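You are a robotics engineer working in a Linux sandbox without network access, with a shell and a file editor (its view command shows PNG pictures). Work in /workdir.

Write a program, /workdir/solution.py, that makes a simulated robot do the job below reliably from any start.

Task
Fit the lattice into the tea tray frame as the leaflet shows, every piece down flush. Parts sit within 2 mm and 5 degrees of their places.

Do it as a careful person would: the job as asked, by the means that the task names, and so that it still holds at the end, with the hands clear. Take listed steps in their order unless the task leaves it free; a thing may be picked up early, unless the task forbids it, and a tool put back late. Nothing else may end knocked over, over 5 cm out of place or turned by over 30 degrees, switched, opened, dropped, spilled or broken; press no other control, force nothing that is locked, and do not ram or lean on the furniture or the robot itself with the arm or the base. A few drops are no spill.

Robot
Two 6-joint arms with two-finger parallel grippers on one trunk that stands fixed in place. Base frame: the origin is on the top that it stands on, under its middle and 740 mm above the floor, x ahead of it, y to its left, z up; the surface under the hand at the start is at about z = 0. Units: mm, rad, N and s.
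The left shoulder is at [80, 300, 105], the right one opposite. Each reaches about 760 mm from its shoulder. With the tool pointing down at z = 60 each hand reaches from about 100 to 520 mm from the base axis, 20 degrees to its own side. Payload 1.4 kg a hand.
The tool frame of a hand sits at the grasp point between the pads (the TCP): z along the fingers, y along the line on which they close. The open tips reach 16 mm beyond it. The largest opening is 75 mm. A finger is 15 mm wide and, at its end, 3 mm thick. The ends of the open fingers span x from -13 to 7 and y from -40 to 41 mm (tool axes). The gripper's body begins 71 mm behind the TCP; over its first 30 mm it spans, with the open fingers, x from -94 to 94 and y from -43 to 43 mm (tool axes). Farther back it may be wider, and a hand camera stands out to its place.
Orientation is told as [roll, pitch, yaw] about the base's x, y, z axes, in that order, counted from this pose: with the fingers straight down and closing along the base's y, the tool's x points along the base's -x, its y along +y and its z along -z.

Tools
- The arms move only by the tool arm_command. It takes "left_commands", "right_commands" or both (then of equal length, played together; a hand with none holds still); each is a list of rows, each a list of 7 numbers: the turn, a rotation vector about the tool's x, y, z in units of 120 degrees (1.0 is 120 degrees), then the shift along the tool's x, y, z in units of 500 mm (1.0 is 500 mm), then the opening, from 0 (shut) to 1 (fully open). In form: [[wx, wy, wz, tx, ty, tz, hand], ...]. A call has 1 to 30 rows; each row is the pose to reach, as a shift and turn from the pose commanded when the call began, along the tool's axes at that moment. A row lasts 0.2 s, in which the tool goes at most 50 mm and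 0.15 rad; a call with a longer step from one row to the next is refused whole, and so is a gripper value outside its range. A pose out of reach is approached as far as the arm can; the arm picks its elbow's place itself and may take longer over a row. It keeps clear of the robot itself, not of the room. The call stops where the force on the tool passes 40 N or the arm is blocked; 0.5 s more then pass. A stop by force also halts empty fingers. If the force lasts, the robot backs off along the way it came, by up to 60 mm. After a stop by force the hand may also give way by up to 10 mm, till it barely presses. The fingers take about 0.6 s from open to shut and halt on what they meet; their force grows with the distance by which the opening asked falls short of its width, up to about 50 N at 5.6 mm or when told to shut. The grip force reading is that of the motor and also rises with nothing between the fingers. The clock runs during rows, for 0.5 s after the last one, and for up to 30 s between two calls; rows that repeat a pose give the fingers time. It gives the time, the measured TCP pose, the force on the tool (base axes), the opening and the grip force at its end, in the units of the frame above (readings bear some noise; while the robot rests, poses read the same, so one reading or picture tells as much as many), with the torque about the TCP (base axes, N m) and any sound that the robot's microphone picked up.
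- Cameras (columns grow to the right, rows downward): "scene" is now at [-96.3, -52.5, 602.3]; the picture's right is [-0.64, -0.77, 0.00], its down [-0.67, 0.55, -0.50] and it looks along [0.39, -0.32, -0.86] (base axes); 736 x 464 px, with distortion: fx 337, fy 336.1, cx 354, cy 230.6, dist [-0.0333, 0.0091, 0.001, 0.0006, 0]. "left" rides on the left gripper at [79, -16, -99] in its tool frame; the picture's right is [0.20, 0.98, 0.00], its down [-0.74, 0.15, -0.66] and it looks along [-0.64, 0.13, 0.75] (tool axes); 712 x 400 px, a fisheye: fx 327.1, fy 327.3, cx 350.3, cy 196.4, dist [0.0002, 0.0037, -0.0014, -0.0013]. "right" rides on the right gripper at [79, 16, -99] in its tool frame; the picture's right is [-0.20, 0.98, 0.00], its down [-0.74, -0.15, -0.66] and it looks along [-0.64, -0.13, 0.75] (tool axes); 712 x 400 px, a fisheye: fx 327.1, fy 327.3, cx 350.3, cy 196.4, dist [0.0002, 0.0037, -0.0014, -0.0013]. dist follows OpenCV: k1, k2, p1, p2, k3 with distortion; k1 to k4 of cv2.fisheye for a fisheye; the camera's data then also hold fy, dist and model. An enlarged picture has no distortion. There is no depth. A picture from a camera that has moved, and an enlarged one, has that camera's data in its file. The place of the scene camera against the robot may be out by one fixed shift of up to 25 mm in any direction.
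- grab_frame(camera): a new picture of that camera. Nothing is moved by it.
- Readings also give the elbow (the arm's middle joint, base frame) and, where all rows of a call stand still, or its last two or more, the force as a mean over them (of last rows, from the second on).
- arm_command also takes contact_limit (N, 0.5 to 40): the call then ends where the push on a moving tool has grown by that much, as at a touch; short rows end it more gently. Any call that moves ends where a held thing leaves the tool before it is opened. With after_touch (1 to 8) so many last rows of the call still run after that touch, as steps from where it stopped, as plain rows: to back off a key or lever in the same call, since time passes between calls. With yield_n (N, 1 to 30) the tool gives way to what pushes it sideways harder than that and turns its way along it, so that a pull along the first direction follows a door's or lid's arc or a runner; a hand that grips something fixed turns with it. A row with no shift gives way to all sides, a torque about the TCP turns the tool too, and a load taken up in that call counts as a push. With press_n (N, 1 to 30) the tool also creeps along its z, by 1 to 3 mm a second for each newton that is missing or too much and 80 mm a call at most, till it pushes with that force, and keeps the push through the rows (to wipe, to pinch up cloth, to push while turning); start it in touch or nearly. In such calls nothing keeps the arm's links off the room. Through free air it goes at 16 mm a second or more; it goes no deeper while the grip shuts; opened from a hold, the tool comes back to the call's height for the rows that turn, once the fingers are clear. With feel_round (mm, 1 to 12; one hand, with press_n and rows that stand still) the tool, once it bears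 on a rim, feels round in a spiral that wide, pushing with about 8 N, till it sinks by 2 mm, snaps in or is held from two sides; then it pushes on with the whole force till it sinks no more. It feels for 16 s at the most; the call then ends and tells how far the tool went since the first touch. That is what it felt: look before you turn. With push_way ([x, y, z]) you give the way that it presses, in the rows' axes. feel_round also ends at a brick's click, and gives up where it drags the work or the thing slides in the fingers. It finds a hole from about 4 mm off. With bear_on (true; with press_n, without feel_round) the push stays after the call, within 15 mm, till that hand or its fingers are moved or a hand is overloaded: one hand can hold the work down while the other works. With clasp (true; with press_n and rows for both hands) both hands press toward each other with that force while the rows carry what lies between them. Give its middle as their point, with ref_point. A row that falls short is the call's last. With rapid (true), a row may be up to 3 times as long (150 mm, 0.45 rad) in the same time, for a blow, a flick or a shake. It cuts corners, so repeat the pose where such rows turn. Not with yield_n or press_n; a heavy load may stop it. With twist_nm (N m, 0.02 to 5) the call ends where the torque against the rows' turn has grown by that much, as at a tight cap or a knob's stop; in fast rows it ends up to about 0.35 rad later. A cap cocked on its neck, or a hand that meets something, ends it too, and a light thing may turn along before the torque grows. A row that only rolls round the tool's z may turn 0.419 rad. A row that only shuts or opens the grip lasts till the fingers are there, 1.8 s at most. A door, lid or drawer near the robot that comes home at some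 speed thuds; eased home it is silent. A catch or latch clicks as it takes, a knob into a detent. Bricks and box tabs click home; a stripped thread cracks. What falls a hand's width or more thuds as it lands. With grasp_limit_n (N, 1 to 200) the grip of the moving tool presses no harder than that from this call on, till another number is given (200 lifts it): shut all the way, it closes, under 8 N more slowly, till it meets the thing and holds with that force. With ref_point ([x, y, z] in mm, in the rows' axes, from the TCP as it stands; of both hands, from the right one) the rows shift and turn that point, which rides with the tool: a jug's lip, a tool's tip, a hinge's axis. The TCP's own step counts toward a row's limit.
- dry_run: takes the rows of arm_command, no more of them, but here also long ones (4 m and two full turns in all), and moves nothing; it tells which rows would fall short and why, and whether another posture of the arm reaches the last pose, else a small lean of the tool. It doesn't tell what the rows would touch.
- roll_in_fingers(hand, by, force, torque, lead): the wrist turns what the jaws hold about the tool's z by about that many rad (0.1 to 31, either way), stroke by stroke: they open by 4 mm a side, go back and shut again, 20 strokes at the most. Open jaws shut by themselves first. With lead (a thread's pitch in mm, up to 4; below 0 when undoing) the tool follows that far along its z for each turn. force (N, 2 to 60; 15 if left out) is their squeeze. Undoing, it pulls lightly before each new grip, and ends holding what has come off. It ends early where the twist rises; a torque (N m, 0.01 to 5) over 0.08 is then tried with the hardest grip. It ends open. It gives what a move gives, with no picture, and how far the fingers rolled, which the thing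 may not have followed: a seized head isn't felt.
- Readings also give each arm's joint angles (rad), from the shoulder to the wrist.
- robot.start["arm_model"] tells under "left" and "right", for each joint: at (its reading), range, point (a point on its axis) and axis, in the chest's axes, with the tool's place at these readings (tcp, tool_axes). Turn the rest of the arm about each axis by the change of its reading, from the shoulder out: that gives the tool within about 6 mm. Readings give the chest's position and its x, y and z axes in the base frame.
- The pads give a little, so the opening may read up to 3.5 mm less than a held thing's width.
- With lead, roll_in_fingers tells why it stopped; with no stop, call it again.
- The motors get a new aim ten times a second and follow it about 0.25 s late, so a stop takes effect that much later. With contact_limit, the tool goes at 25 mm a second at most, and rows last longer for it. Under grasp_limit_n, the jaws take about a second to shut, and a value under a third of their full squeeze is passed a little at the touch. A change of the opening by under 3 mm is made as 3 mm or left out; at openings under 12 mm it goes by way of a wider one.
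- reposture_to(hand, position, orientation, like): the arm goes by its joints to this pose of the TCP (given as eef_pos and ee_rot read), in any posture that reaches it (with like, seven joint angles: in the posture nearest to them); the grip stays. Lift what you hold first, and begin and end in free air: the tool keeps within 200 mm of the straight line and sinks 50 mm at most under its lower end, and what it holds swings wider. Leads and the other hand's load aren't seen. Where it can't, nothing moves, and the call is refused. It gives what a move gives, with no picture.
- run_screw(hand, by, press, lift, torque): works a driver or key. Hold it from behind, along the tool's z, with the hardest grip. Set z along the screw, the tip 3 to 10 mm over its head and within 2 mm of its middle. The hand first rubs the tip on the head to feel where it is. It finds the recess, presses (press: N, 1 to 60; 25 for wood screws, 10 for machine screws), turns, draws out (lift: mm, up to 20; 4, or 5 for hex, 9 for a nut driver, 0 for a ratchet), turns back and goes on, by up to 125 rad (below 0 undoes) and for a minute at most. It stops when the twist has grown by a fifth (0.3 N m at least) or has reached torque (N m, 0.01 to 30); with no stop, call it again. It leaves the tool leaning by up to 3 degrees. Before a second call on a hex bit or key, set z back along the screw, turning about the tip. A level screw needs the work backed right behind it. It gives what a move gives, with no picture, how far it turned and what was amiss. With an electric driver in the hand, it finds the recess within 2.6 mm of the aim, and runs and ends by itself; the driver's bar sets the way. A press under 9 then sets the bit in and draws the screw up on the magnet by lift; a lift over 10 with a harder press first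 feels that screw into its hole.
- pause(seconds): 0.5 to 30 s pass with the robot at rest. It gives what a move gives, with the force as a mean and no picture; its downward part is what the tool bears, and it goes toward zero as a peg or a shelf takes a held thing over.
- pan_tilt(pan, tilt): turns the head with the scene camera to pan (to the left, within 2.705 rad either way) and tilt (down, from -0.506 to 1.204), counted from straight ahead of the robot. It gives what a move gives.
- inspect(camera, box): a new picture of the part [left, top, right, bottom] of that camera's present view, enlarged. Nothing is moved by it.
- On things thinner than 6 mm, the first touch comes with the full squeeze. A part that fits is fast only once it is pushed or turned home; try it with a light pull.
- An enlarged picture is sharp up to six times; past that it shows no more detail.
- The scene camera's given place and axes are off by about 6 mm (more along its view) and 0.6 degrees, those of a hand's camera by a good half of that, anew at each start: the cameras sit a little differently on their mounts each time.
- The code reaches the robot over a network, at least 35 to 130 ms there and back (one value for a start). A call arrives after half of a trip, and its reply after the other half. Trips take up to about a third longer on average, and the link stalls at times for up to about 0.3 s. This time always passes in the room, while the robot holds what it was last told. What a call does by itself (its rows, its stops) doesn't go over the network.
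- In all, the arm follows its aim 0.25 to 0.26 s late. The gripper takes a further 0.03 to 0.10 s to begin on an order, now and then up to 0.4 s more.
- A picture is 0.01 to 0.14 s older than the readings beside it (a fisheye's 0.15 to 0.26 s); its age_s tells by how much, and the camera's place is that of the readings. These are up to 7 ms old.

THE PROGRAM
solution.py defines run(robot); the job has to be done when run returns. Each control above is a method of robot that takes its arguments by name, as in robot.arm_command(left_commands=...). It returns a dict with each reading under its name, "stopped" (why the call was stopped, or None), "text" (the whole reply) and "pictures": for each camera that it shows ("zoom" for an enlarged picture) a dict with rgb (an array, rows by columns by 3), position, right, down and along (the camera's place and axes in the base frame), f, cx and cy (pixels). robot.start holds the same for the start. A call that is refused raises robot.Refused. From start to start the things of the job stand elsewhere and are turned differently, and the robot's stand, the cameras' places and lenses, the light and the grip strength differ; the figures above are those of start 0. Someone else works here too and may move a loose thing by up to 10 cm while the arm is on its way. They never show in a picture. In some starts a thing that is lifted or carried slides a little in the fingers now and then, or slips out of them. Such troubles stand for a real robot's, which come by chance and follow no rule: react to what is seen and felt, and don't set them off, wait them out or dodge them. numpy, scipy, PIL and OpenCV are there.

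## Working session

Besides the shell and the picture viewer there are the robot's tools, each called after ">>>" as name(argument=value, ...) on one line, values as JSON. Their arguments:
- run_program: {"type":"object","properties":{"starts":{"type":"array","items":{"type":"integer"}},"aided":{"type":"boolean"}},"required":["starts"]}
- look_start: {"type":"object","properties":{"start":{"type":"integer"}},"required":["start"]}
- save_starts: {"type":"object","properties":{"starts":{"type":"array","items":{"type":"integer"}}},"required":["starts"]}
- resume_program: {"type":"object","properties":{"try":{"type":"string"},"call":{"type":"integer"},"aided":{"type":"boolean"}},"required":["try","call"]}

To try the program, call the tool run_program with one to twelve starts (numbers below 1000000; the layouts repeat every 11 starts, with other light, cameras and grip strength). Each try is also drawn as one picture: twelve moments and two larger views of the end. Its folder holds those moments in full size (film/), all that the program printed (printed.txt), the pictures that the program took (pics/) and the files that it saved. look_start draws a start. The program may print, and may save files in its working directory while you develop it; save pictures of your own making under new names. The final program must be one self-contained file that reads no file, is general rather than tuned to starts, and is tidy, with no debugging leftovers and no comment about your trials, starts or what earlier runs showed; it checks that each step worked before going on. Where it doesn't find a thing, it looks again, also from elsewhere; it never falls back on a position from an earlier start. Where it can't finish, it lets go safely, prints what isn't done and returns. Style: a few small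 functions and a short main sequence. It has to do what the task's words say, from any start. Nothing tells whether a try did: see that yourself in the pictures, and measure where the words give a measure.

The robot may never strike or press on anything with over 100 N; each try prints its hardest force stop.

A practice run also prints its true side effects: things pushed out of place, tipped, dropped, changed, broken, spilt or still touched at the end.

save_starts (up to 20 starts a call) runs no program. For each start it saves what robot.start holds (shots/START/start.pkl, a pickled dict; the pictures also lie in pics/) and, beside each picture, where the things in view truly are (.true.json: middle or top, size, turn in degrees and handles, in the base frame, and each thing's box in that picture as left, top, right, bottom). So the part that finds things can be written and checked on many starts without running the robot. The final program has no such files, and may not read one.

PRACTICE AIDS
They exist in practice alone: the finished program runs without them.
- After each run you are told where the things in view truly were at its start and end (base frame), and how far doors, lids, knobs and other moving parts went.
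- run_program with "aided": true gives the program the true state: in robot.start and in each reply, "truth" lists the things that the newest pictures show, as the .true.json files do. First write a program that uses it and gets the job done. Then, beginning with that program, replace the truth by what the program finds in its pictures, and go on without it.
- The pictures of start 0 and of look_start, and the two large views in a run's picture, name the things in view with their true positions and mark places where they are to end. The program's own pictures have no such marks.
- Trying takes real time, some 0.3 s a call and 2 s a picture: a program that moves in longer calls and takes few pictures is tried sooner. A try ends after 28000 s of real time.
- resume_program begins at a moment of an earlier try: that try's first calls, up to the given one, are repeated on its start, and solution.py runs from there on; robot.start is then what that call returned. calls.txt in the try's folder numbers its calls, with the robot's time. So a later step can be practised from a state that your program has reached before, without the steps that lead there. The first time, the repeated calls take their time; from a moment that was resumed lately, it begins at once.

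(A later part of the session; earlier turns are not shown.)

```bash
cd /workdir; wc -l dev/p*.py dev/tracer.py; ls runs | tail -20
```

```text
  230 dev/p1_geom.py
  142 dev/p2_view.py
  250 dev/p3_arm.py
  198 dev/p4_find.py
  155 dev/p5_plan.py
  430 dev/p6_job.py
  143 dev/tracer.py
 1548 total
027_start34
027_start36
027_start37
027_start38
027_start39
027_start41
027_start42
027_start54
029_start54
030_start44
030_start45
030_start46
030_start47
030_start48
030_start49
030_start50
030_start51
030_start52
030_start53
030_start65
```

```bash
cd /workdir; cat dev/p1_geom.py dev/p2_view.py dev/p3_arm.py
```

```text
"""Fits the lattice into the tea tray frame: maple strips, padauk strips, far diagonals, near diagonals.

Lengths are in mm and angles in rad. A pose is a 4 x 4 matrix. A piece's x runs along it and its z is up when it stands.
"""
from itertools import product

import cv2
import numpy as np
from scipy.optimize import least_squares
from scipy.spatial import ConvexHull
from scipy.spatial.transform import Rotation

BOARD = 9.0                                  # top of the job board above the table
OUTER, INNER, RIM = 113.5, 97.5, 23.0        # the frame: half widths and height
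SLOT_DEPTH, SLOT_WIDTH, PITCH = 6.0, 9.6, 51.0
WIDTH, HEIGHT = 9.0, 18.0                    # section of every piece
LENGTH = {"maple": 206.0, "padauk": 206.0, "walnut": 58.2}
HALF = {kind: np.array([size - 4 * (kind == "walnut"), WIDTH, HEIGHT]) / 2 for kind, size in LENGTH.items()}
OPEN, TIP = 75.0, 16.0                       # widest grip; fingertips beyond the TCP
DOWN = np.diag([-1.0, 1.0, -1.0, 1.0])       # the tool with its fingers straight down
DEG = np.pi / 180


# ---------------------------------------------------------------- poses and shapes

def pose(shift=(0, 0, 0), turn=(0, 0, 0)):
    T = np.eye(4)
    T[:3, :3], T[:3, 3] = Rotation.from_rotvec(turn).as_matrix(), shift
    return T


def six(T):
    """Shift and rotation vector of a pose."""
    return np.r_[T[:3, 3], Rotation.from_matrix(T[:3, :3]).as_rotvec()]


def unsix(x):
    return pose(x[:3], x[3:6])


inv = np.linalg.inv


def apply(T, points):
    return np.asarray(points, float) @ T[:3, :3].T + T[:3, 3]


def unit(v):
    return v / (np.linalg.norm(v, axis=-1, keepdims=True) + 1e-12)


def heading(T):
    return np.arctan2(T[1, 0], T[0, 0])


def carry_over(T):
    """Takes a small motion told in a frame to the same motion told in the frame's parent."""
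    R, A = T[:3, :3], np.zeros((6, 6))
    A[:3, :3] = A[3:, 3:] = R
    A[:3, 3:] = np.cross(T[:3, 3], R.T).T
    return A


def spread(*sigmas):
    """Covariance of a pose from three shifts (mm) and three turns (degrees)."""
    return np.diag((np.array(sigmas) * [1, 1, 1, DEG, DEG, DEG]) ** 2)


def hull(points):
    """The half spaces of a convex solid."""
    return np.unique(ConvexHull(points).equations.round(6), axis=0)


def corners(low, high):
    return np.array([[x, y, z] for x in (low[0], high[0]) for y in (low[1], high[1]) for z in (low[2], high[2])], float)


def ring(points):
    return list(zip(points, np.roll(points, -1, axis=0)))


class Shape:
    """Points along a thing's edges with their directions, and the convex solids that it is made of."""

    def __init__(self, edges, solids, step=1.5):
        self.edges, points, along = edges, [], []
        for a, b in edges:
            size = np.linalg.norm(np.subtract(b, a))
            if size > 3:
                f = np.linspace(1.2 / size, 1 - 1.2 / size, max(3, min(int(size / step), 60)))
                points.append(np.outer(1 - f, a) + np.outer(f, b))
                along.append(np.tile(unit(np.subtract(b, a)), (len(f), 1)))
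        self.points, self.along = np.vstack(points), np.vstack(along)
        self.corners = np.vstack(solids)
        self.solids = [hull(s) for s in solids]


def strip_shape(notch_side):
    """A strip with its three notches in the top (1) or the bottom (-1)."""
    end, w, h, gap, bevel = LENGTH["maple"] / 2, WIDTH / 2, HEIGHT / 2, SLOT_WIDTH / 2, 0.8
    stops = [-end] + [k * PITCH + s * gap for k in (-1, 0, 1) for s in (-1, 1)] + [end]
    side = [(end, bevel - h), (end - bevel, -h), (bevel - end, -h), (-end, bevel - h)]
    solids = [corners((-end, -w, -h), (end, w, 0))]
    for a, b in zip(stops[::2], stops[1::2]):
        side += [(a, 0)] * (a > -end) + [(a, h - bevel), (a + bevel, h), (b - bevel, h), (b, h - bevel)] + [(b, 0)] * (b < end)
        solids.append(corners((a, -w, -1), (b, w, h)))
    flip = np.array([1, 1, notch_side])
    left, right = (np.array([(x, y, z) for x, z in side]) * flip for y in (w, -w))
    across = [(a, b) for a, b in zip(left, right) if abs(a[2]) < h]
    return Shape(ring(left) + ring(right) + across, [s * flip for s in solids])


def diagonal_shape():
    """A bar with pointed ends, bevelled round its top and bottom."""
    def outline(inset, z):
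        end, w = LENGTH["walnut"] / 2 - inset * np.sqrt(2), WIDTH / 2 - inset
        return np.array([(end, 0, z), (end - w, w, z), (w - end, w, z), (-end, 0, z), (w - end, -w, z), (end - w, -w, z)])
    h = HEIGHT / 2
    top, bottom = outline(0, h - 1), outline(0, 1 - h)
    return Shape(ring(top) + ring(bottom) + list(zip(top, bottom)),
                 [np.vstack([top, bottom, outline(1, h), outline(1, -h)])], step=1.0)


def frame_shape(strips=()):
    """The edges in the plane of the frame's top, which holds its origin, with strips at these poses in it."""
    gap, edges, walls = SLOT_WIDTH / 2, [], []
    stops = [-INNER] + [k * PITCH + s * gap for k in (-1, 0, 1) for s in (-1, 1)] + [INNER]
    spans = list(zip(stops[::2], stops[1::2]))
    for quarter in range(4):
        Q = pose(turn=(0, 0, quarter * np.pi / 2))
        side = [[(OUTER, -OUTER, 0), (OUTER, OUTER, 0)]] + [[(INNER, a, 0), (INNER, b, 0)] for a, b in spans]
        for y in (-PITCH, 0, PITCH):
            if not any(abs(apply(inv(T) @ Q, (INNER, y, 0))[1]) < 1 for T in strips):
                slot = [(INNER + x, y + s * gap, 0) for x, s in ((0, -1), (SLOT_DEPTH, -1), (SLOT_DEPTH, 1), (0, 1))]
                side += list(zip(slot, slot[1:]))
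        edges += list(apply(Q, side))
        walls.append(apply(Q, corners((INNER + SLOT_DEPTH, -OUTER, -RIM), (OUTER, OUTER, 0))))
    for T in strips:
        edges += list(apply(T, [[(x, s * WIDTH / 2, HEIGHT / 2) for x in span] for span in spans for s in (-1, 1)]))
    return Shape(edges, walls, step=2.5)


SHAPES = {"maple": strip_shape(1), "padauk": strip_shape(-1), "walnut": diagonal_shape(), "frame": frame_shape()}


FINGER = [(TIP, -7, 3), (0, -15, 6.5), (-10, -25, 9), (-40, -60, 21), (-62, -92, 24)]    # z, rear edge's x, thickness


def gripper_parts(opening):
    """Corner points of the convex parts of the fingers and the gripper's body, in the tool's frame."""
    parts = [corners((-94, -46, -110), (12, 46, -62))]
    for side in (-1, 1):
        cuts = [[(x, side * (opening / 2 + y), z) for x in (rear, 6 - z / 16) for y in (0, thick)]
                for z, rear, thick in FINGER]
        parts += [np.array(a + b) for a, b in zip(cuts, cuts[1:])]
    return parts


def gripper_skin(opening):
    """Points on those faces of the gripper and its camera that may touch something, in the tool's frame."""
    z = np.array([16, 14, 12, 9, 6, 3, 0, -4, -8, -14, -20, -28, -36, -45, -54, -62])
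    rear, thick = (np.interp(-z, [-cut[0] for cut in FINGER], [cut[k] for cut in FINGER]) for k in (1, 2))
    fingers = [np.c_[rear + f * (6 - z / 16 - rear), side * (opening / 2 + outer * thick), z]
               for f, side, outer in product(np.linspace(0, 1, 5), (-1, 1), (0, 1))]
    body = list(product(np.linspace(-94, 12, 9), np.linspace(-46, 46, 9), [-66]))
    return np.vstack(fingers + [body, corners((62, 0, -114), (94, 32, -84))])


def hidden(points, eye, solids, margin=0.0):
    """Which of the points cannot be seen from the eye; the solids are grown by the margin."""
    blocked = np.zeros(len(points), bool)
    for planes in solids:
        start = planes[:, :3] @ eye + planes[:, 3] - margin
        rate = (points - eye) @ planes[:, :3].T
        t = -start / np.where(abs(rate) < 1e-9, 1e-9, rate)
        enter = np.where(rate <= -1e-9, t, 0).max(1)
        leave = np.where(rate > -1e-9, t, 1).min(1)
        blocked |= enter < np.minimum(leave, 1)
    return blocked


def box_faces(half, spacing):
    """Points spread over a box's faces, and the outward area that each of them stands for."""
    points, areas = [], []
    for axis in range(3):
        long, short = sorted({0, 1, 2} - {axis}, key=lambda k: -half[k])
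        area = 4 * half[long] * half[short]
        k = np.arange(int(area / spacing ** 2) + 4)
        for side in (-1, 1):
            face = np.full((len(k), 3), float(side))
            face[:, long], face[:, short] = (2 * k + 1) / len(k) - 1, 2 * ((k * 0.618034 + 0.31) % 1) - 1
            points.append(face * half)
            areas.append(np.tile(np.eye(3)[axis] * side * area / len(k), (len(k), 1)))
    return np.vstack(points), np.vstack(areas)


class Block:
    """An upright box that stands on the table."""

    def __init__(self, T, half_length, half_width, top):
        self.T, self.half, self.top = pose((*T[:2, 3], 0), (0, 0, heading(T))), np.array([half_length, half_width]), top

    def own(self, points):
        return (points[..., :2] - self.T[:2, 3]) @ self.T[:2, :2]

    def beyond(self, points):
        """How far points lie outside the block, seen from above."""
        return (abs(self.own(points)) - self.half).max(-1)


class Piece:
    """A piece that is not fitted yet, with the views that show it where it is."""

    def __init__(self, kind, T, views=()):
        self.kind, self.T, self.views = kind, T, list(views)

    def unrolled(self):
        """Its pose turned about its length till z is as high as can be, and its width and height in that pose."""
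        across = unit(np.cross((0, 0, 1), self.T[:3, 0]))
        T = self.T.copy()
        T[:3, 1], T[:3, 2] = across, np.cross(T[:3, 0], across)
        return (T, *np.ptp(apply(inv(T) @ self.T, SHAPES[self.kind].corners), axis=0)[1:])

    def upright(self):
        return abs(self.T[2, 1]) < 0.3

    def block(self):
        level = pose(self.T[:3, 3], (0, 0, heading(self.T)))
        x, y, z = apply(inv(level) @ self.T, SHAPES[self.kind].corners).max(0)
        return Block(level, x, y, self.T[2, 3] + z)


# ---------------------------------------------------------------- pictures

class View:
    """A picture with its camera; `told` is the camera's pose as the robot tells it."""

    def __init__(self, picture):
        self.rgb = np.asarray(picture["rgb"], np.float32)
        self.model, self.dist = picture.get("model"), np.asarray(picture.get("dist", np.zeros(5)), float)
        self.focal = np.array([picture["f"], picture.get("fy", picture["f"])])
        self.middle = np.array([picture["cx"], picture["cy"]])
        self.told = np.eye(4)
        axes = np.c_[picture["right"], picture["down"], picture["along"]]
        self.told[:3, :3], self.told[:3, 3] = Rotation.from_matrix(axes).as_matrix(), picture["position"]
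        self.camera = self.told
        self.covers = []                     # (pose in the camera's frame, solids) of what stands in the way
        r, g, b = np.moveaxis(cv2.GaussianBlur(self.rgb, (0, 0), 0.6), 2, 0)
        self.tones = np.dstack([(r + g + b) / 3, r - g, g - b])

    def pixels(self, points):
        """Where points of the camera's frame show."""
        x, y, z = np.moveaxis(points, -1, 0)
        k = self.dist
        if self.model == "fisheye":
            r = np.hypot(x, y) + 1e-9
            angle = np.arctan2(r, z)
            scale = angle * np.polyval([k[3], k[2], k[1], k[0], 1], angle ** 2) / r
            x, y = x * scale, y * scale
        else:
            x, y = x / np.maximum(z, 1), y / np.maximum(z, 1)
            r2 = np.minimum(x * x + y * y, 2.5)
            scale = np.polyval([k[4], k[1], k[0], 1], r2)
            x, y = (x * scale + 2 * k[2] * x * y + k[3] * (r2 + 2 * x * x),
                    y * scale + 2 * k[3] * x * y + k[2] * (r2 + 2 * y * y))
        return np.stack([x, y], -1) * self.focal + self.middle

    def rays(self, pixels):
        """Unit directions, in the camera's frame, of pixels."""
        flat = ((np.asarray(pixels, float) - self.middle) / self.focal).reshape(-1, 1, 2)
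        undo = cv2.fisheye.undistortPoints if self.model == "fisheye" else cv2.undistortPoints
        flat = undo(flat, np.eye(3), self.dist).reshape(-1, 2)
        return unit(np.c_[flat, np.ones(len(flat))])

    def inside(self, pixels, margin=3):
        size = np.array(self.rgb.shape[1::-1])
        ok = ((pixels >= margin) & (pixels <= size - 1 - margin)).all(-1)
        if self.model == "fisheye":
            ok &= np.linalg.norm(pixels - self.middle, axis=-1) < 0.48 * size[0] - margin
        return ok

    def shows(self, points):
        """Which points of the camera's frame lie in the picture with nothing known in front of them."""
        ok = self.inside(self.pixels(points)) & (points[:, 2] > 10)
        for T, solids, margin in self.covers:
            back = inv(T)
            ok[ok] = ~hidden(apply(back, points[ok]), back[:3, 3], solids, margin)
        return ok


def sample(image, pixels):
    return cv2.remap(image, pixels.astype(np.float32), None, cv2.INTER_LINEAR, borderMode=cv2.BORDER_REPLICATE)


def edge_profiles(view, shape, T, reach, step):
    """For a shape's edge points in sight: how their pixels move with its pose, and the contrast across each edge."""
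    points = apply(T, shape.points)
    ok = view.shows(points)
    ok[ok] = ~hidden(shape.points[ok], inv(T)[:3, 3], shape.solids, -0.12)
    if ok.sum() < 12:
        return None
    own, points = shape.points[ok], points[ok]
    at = view.pixels(points)
    slope = np.stack([view.pixels(points + 0.01 * axis) - at for axis in T[:3, :3].T], -1) / 0.01
    along = unit(np.einsum("nij,nj->ni", slope, shape.along[ok]))
    across = np.c_[-along[:, 1], along[:, 0]]
    gain = np.einsum("ni,nij->nj", across, slope)
    offsets = np.arange(-reach - 1, reach + 1.01, step)
    line = at[:, None] + offsets[None, :, None] * across[:, None]
    tones = sum(sample(view.tones, line + k * along[:, None]) for k in (-1.2, 0, 1.2)) / 3
    k = int(round(1 / step))
    contrast = np.linalg.norm(tones[:, 2 * k:] - tones[:, :-2 * k], axis=-1) * view.inside(line[:, k:-k], 1)
    return np.c_[gain, np.cross(own, gain)], offsets[k:-k], contrast, ok


def search_edges(view, shape, T, guess, cov, rng):
    """The pose near T, within the doubt about the guess, that lays the most edge points on edges."""
    root = np.linalg.cholesky(cov)
    found = edge_profiles(view, shape, T, 70, 1.0)
    if found is None:
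        return T
    keep = rng.permutation(len(found[0]))[:350]
    J, offsets, contrast = found[0][keep] @ root, found[1], found[2][keep]
    worth = np.minimum(contrast / 25, 1).astype(np.float32)
    here = np.linalg.solve(root, six(inv(guess) @ T))
    tries = np.vstack([np.zeros(6), rng.normal(size=(2500, 6)) * 1.2 - here])
    rows = np.arange(len(J))
    blur = max(1.0, np.sqrt(np.median((J ** 2).sum(1))) / 3)
    for _ in range(14):
        grown = cv2.dilate(worth, np.ones((1, 2 * int(blur / 2) + 1)))
        soft = cv2.GaussianBlur(grown, (0, 0), blur / 2 + 0.3, sigmaY=0.01)
        at = np.clip(np.rint(tries @ J.T - offsets[0]), 0, len(offsets) - 1).astype(int)
        score = soft[rows, at].mean(1) - 0.003 * ((tries + here) ** 2).sum(1)
        best = tries[np.argsort(-score)[:60]]
        shake = np.linalg.cholesky(inv(np.eye(6) + J.T @ J / (len(J) * blur ** 2)))
        tries = np.vstack([best, np.repeat(best, 12, 0) + rng.normal(size=(720, 6)) @ shake.T * 0.7])
        blur = max(1.0, blur * 0.8)
    return T @ unsix(root @ best[0])


class Fit:
    """A shape's pose in a camera's frame, its covariance, and the share of its edge points that lie on edges."""

    def __init__(self, T, cov, share=0.0, count=0):
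        self.T, self.cov, self.share, self.count = T, cov, share, count


def fit_edges(view, shape, guess, cov, searches=1):
    """Fits a shape to the picture, from a guess of its pose in the camera's frame with that covariance."""
    T, rng, prior = guess, np.random.default_rng(0), inv(cov)
    for _ in range(searches):
        T = search_edges(view, shape, T, guess, cov, rng)
    for reach in (4, 3, 2, 2):
        found = edge_profiles(view, shape, T, reach + 2, 0.25)
        if found is None:
            return Fit(guess, cov)
        J, offsets, contrast, _ = found
        peak = np.pad((contrast[:, 1:-1] >= contrast[:, :-2]) & (contrast[:, 1:-1] > contrast[:, 2:]), ((0, 0), (1, 1)))
        rated = peak * contrast * np.exp(-0.5 * (offsets / reach) ** 2) * (abs(offsets) <= reach + 1)
        best = rated.argmax(1)
        strength = (peak * contrast)[np.arange(len(J)), best]
        near = np.exp(-0.5 * (offsets - offsets[best, None]) ** 2 / 0.8 ** 2) * contrast ** 2 + 1e-9
        seen = near @ offsets / near.sum(1)
        trust = np.clip((strength - 4) / 14, 0, 1)
        here, x = six(inv(guess) @ T), np.zeros(6)
        for _ in range(5):
            weight = trust / (1 + ((seen - J @ x) / (0.2 * reach)) ** 2) ** 2
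            info = prior + (J.T * weight) @ J
            x = np.linalg.solve(info, J.T @ (weight * seen) - prior @ here)
        T = T @ unsix(x)
    on_edge = (abs(seen - J @ x) < 1.0) & (strength > 7)
    return Fit(T, inv(info), on_edge.mean(), len(J))


# ---------------------------------------------------------------- the arm

def between(A, B, f):
    T = A @ pose(turn=f * six(inv(A) @ B)[3:])
    T[:3, 3] = A[:3, 3] + f * (B[:3, 3] - A[:3, 3])
    return T


def lifted(T, by):
    return pose((0, 0, by)) @ T


def tool_at(place, yaw, pitch=0.0):
    """The tool pointing down; a pitch above zero raises the camera's side."""
    return pose(place, (0, 0, yaw)) @ DOWN @ pose(turn=(0, pitch, 0))


def leant(T, foot, degrees):
    """T turned about its own place so that fingers that point down come to point away from the arm's foot."""
    x, y = unit(T[:2, 3] - foot)
    return pose(T[:3, 3], np.array([y, -x, 0]) * degrees * DEG) @ pose(-T[:3, 3]) @ T


class Arm:
    """The right arm. Its poses are true ones: the readings are corrected by the errors that calibrate() finds."""

    SAFE = 85.0                              # height of the TCP from which a held piece clears everything
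    # joint offsets (6), sag of the joints (4), height and lean of the stand (3), place of the camera on the hand (6)
    DOUBT = np.r_[np.full(6, 2.5 * DEG), np.full(4, 1.2 * DEG), 3, DEG, DEG, np.full(3, 4.0), np.full(3, 0.4 * DEG)]

    def __init__(self, robot):
        self.robot, self.state = robot, robot.start
        model, used = robot.start["arm_model"]["right"], [0, 1, 3, 4, 5, 6]
        self.used, self.zero, self.range = used, np.array(model["at"])[used], np.array(model["range"])[used]
        self.axes = unit(np.array(model["axis"])[used])
        self.pivots = np.array(model["point"])[used] + robot.start["chest position"]
        self.base = self.pivots[0, :2]
        self.home = self.told()
        self.mount = inv(self.home) @ View(robot.start["pictures"]["right"]).told
        self.errors = np.zeros(len(self.DOUBT))
        self.aim, self.opening = self.home, OPEN

    # kinematics

    def told(self):
        turn = Rotation.from_euler("xyz", self.state["right_ee_rot"]).as_rotvec()
        return pose(self.state["right_eef_pos"], turn) @ DOWN

    def joints(self):
        return np.array(self.state["right_joint angles"])[self.used]

    def width(self):
        return self.state["right_grip_width"]

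    def chain(self, q):
        """The tool's pose at these joint angles, and each joint's axis and pivot."""
        R, p, axes, pivots = np.eye(3), np.zeros(3), [], []
        for turn, axis, pivot in zip(Rotation.from_rotvec(self.axes * (q - self.zero)[:, None]).as_matrix(), self.axes, self.pivots):
            axes.append(R @ axis)
            pivots.append(R @ pivot + p)
            R = R @ turn
            p = pivots[-1] - R @ pivot
        return np.block([[R, p[:, None]], [np.eye(4)[3:]]]) @ self.home, np.array(axes), np.array(pivots)

    def true_pose(self, q, errors):
        T, axes, pivots = self.chain(q)
        levers = (np.cross(apply(T, (-30, 0, -80)) - pivots, (0, 0, -1)) * axes).sum(1) / 300
        bent = q + errors[:6] + np.r_[0, errors[6:10], 0] * levers
        return pose((0, 0, errors[10]), (errors[11], errors[12], 0)) @ self.chain(bent)[0]

    def remainder(self):
        """What the pose reading has beyond the rounded joint readings."""
        return inv(self.chain(self.joints())[0]) @ self.told()

    def hand(self):
        return self.true_pose(self.joints(), self.errors) @ self.remainder()

    def camera_on_hand(self, errors=None):
        return unsix((self.errors if errors is None else errors)[13:]) @ self.mount

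    def solve(self, target):
        """Joint angles that bring the tool to the target, and how far they stay inside their ranges."""
        out = apply(target, (-44, 0, -120))[:2] - self.base
        bearing, yaw = np.arctan2(out[1], out[0]), np.arctan2(-target[0, 1], target[1, 1])
        q = np.array([bearing, 0.3, 1.6, 1.2, np.pi / 2, (bearing - yaw + np.pi) % (2 * np.pi) - np.pi])
        for _ in range(25):
            T, (_, axes, pivots) = self.true_pose(q, self.errors), self.chain(q)
            miss = np.r_[(target - T)[:3, 3] / 200, six(target @ inv(T))[3:]]
            if abs(miss).max() < 1e-4:
                return q, min((q - self.range[:, 0]).min(), (self.range[:, 1] - q).min())
            J = np.c_[np.cross(axes, T[:3, 3] - pivots) / 200, axes].T
            step = np.linalg.solve(J.T @ J + 1e-4 * np.eye(6), J.T @ miss)
            q = q + step * min(1, 0.5 / abs(step).max())
        return q, -1.0

    def reading_for(self, target):
        rest = self.remainder()
        return self.chain(self.solve(target @ inv(rest))[0])[0] @ rest

    # moves

    def rows(self, readings, opening):
        steps = [six(inv(self.aim) @ T) for T in readings]
        return [[*(x[3:] / (120 * DEG)).tolist(), *(x[:3] / 500).tolist(), float(opening / OPEN)] for x in steps]

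    def play(self, readings, stride=40.0, hold=0, **options):
        """Leads the aim through these readings, at most a stride a row. Tells whether nothing stopped it."""
        path, last = [], self.aim
        for T in readings:
            x = six(inv(last) @ T)
            n = int(max(np.linalg.norm(x[:3]) / stride, np.linalg.norm(x[3:]) / 0.13)) + 1
            path += [between(last, T, (k + 1) / n) for k in range(n)]
            last = T
        path += [last] * hold
        for part in np.array_split(np.array(path), (len(path) - 1) // 22 + 1):
            self.state = self.robot.arm_command(right_commands=self.rows(part, self.opening), **options)
            self.aim = part[-1]
            if self.state["stopped"] or "right hand out of reach" in self.state["text"]:
                self.aim = self.told()
                return False
        return True

    def lead(self, *targets, **options):
        """Leads the aim through these poses, whatever the tool touches and however far it trails."""
        return self.play([self.reading_for(T) for T in targets], **options)

    def settle(self, target, within=0.8, tries=3, stride=40.0):
        """Goes straight to a pose in free air and corrects what the soft joints leave short."""
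        for _ in range(tries):
            miss = six(inv(self.hand()) @ target)
            if np.linalg.norm(miss[:3]) < within and np.linalg.norm(miss[3:]) < within / 100:
                break
            self.aim = self.told()
            if not self.lead(target, stride=stride, hold=1):
                return False
        return True

    def grip(self, opening, **options):
        self.opening = float(np.clip(opening, 0, OPEN))
        self.play([self.aim], hold=2, **options)

    def eased(self, T):
        """T with the fingers turned away from the arm's foot, as far as the wrist needs it to get there."""
        return next((L for L in (leant(T, self.base, lean) for lean in range(0, 25, 3)) if self.solve(L)[1] > 0.06), T)

    def rise(self, by):
        self.aim = self.told()
        self.lead(self.eased(lifted(self.hand(), by)), stride=8)

    def way_out(self, T):
        """Poses that lead from T up to the safe height and to an easy distance from the arm's foot."""
        out = T[:2, 3] - self.base
        radius = np.linalg.norm(out)
        clear = pose((*unit(out) * (np.clip(radius, 215, 410) - radius), max(0, self.SAFE - T[2, 3]))) @ T
        return [self.eased(lifted(T, self.SAFE - 15 - T[2, 3])) if T[2, 3] < self.SAFE - 15 else T, self.eased(clear)]

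    def route(self, target):
        """Readings that lead up, round the arm's foot and down to the target."""
        leave, arrive = self.way_out(self.hand()), self.way_out(target)[::-1]
        (qa, _), (qb, _) = self.solve(leave[-1]), self.solve(arrive[0])
        path = [self.reading_for(T) for T in leave + arrive + [target]]
        n = int(abs(qb - qa).max() / 0.11) + 1
        across = [self.chain(qa + (qb - qa) * k / n)[0] for k in range(1, n)]
        for k, T in enumerate(across, 1):
            T[2, 3] = np.interp(k, (0, n), (path[1][2, 3], path[2][2, 3]))
        near = np.linalg.norm((target - self.hand())[:2, 3]) < 70 and np.linalg.norm(six(inv(self.hand()) @ target)[3:]) < 0.5
        path = path[:1] + path[3:] if near else path[:2] + across + path[2:]
        return [T for T, before in zip(path, [self.told()] + path) if abs(T - before).max() > 0.02] or path[-1:]

    def travel(self, target, within=1.5):
        self.aim = self.told()
        if self.play(self.route(target), hold=1):
            self.settle(target, within, tries=2)

    def reaches(self, *targets, opening=0):
        """Whether the arm can come in to the first of these poses and go on, well clear of its foot and of the head's post."""
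        if any(self.solve(T)[1] < 0.03 for T in targets):
            return False
        distance, post = min((np.linalg.norm(T[:2, 3] - post), post) for T in targets for post in (tuple(self.base), (0, 0)))
        if distance > 260:
            return True
        path = self.route(targets[0]) + [self.reading_for(T) for T in targets[1:]]
        nearer = [pose((*unit(post - T[:2, 3]) * 7, 0)) @ T for T in path[:-8][::len(path) // 20 + 1] + path[-8:]]
        self.aim = self.told()
        return "every row is in reach" in self.robot.dry_run(right_commands=self.rows(nearer, opening))["text"]

    # the hand's camera

    def look(self):
        view = View(self.robot.grab_frame(camera="right")["pictures"]["right"])
        view.joints, view.rest, view.opening = self.joints(), self.remainder(), self.width()
        return self.place_view(view)

    def place_view(self, view):
        """Gives a view its true camera pose and the fingers that stand in it."""
        on_hand = self.camera_on_hand()
        view.camera = self.true_pose(view.joints, self.errors) @ view.rest @ on_hand
        view.hand = inv(on_hand)
        view.covers = [(view.hand, [hull(p) for p in gripper_parts(view.opening + 1)], 1.2 if self.errors.any() else 6),
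                       (inv(view.camera) @ pose((*self.base, 0)), [hull(corners((-45, -45, 0), (45, 45, 220)))], 0)]
        return view

    def calibrate(self, sightings, tips, frame):
        """Finds the arm's errors and the frame's pose from fits of the frame and the fingertips' place in the camera."""
        def frame_at(x):
            return pose((x[-3], x[-2], BOARD + RIM), (0, 0, x[-1]))

        def misses(x):
            on_hand = self.camera_on_hand(x[:-3])
            out = [x[:-3] / self.DOUBT]
            if tips is not None:
                out.append((apply(on_hand, tips) - FINGERTIPS) / 0.3)
            for view, fit in sightings:
                hand = self.true_pose(view.joints, x[:-3]) @ view.rest
                A = carry_over(inv(frame) @ hand)
                root = np.linalg.cholesky(fit.cov + A @ spread(0.5, 0.5, 0.5, 0.2, 0.2, 0.2) @ A.T)
                out.append(np.linalg.solve(root, six(inv(hand @ on_hand @ fit.T) @ frame_at(x))))
            return np.concatenate(out)

        start = np.r_[self.errors, frame[:2, 3], heading(frame)]
        x = least_squares(misses, start, x_scale=np.r_[self.DOUBT, 5, 5, DEG], loss="soft_l1", f_scale=2, max_nfev=40).x
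        self.errors = x[:-3]
        return frame_at(x)


FINGERTIPS = np.array([4.5, 0, 15.4])        # midway between the fingers' corners nearest to the camera, in the tool's frame
TIP_SPAN = 3.4                               # how much farther apart than the pads those corners are


def fingertips(view):
    """Midway between the fingers' front corners, in the camera's frame, from a picture with a pale ground behind them."""
    half, found = (view.opening + TIP_SPAN) / 2, []
    for side in (-1, 1):
        at, ahead = view.pixels(apply(view.hand, FINGERTIPS + [(0, side * half, 0), (0, side * half, 1)]))
        grid = at + np.stack(np.meshgrid(*[np.arange(-28, 28, 0.25)] * 2), -1)
        red = sample(view.rgb, grid)[..., 0]
        low, high = np.percentile(red, (2, 60))
        count, labels, stats, _ = cv2.connectedComponentsWithStats((red < (low + high) / 2).astype(np.uint8))
        if count < 2 or high < 1.6 * low:
            return None
        finger = grid[labels == 1 + stats[1:, cv2.CC_STAT_AREA].argmax()]
        reach = finger @ unit(ahead - at)
        end = finger[reach > reach.max() - 1.5].mean(0)
        found.append(view.rays([end])[0])
    apart = view.hand[:3, 1] * 2 * half
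    depths, miss = np.linalg.lstsq(np.c_[-found[0], found[1]], apart, rcond=None)[:2]
    middle = depths @ np.array(found) / 2
    return middle if miss[0] < 4 and np.linalg.norm(middle - apply(view.hand, FINGERTIPS)) < 14 else None
```

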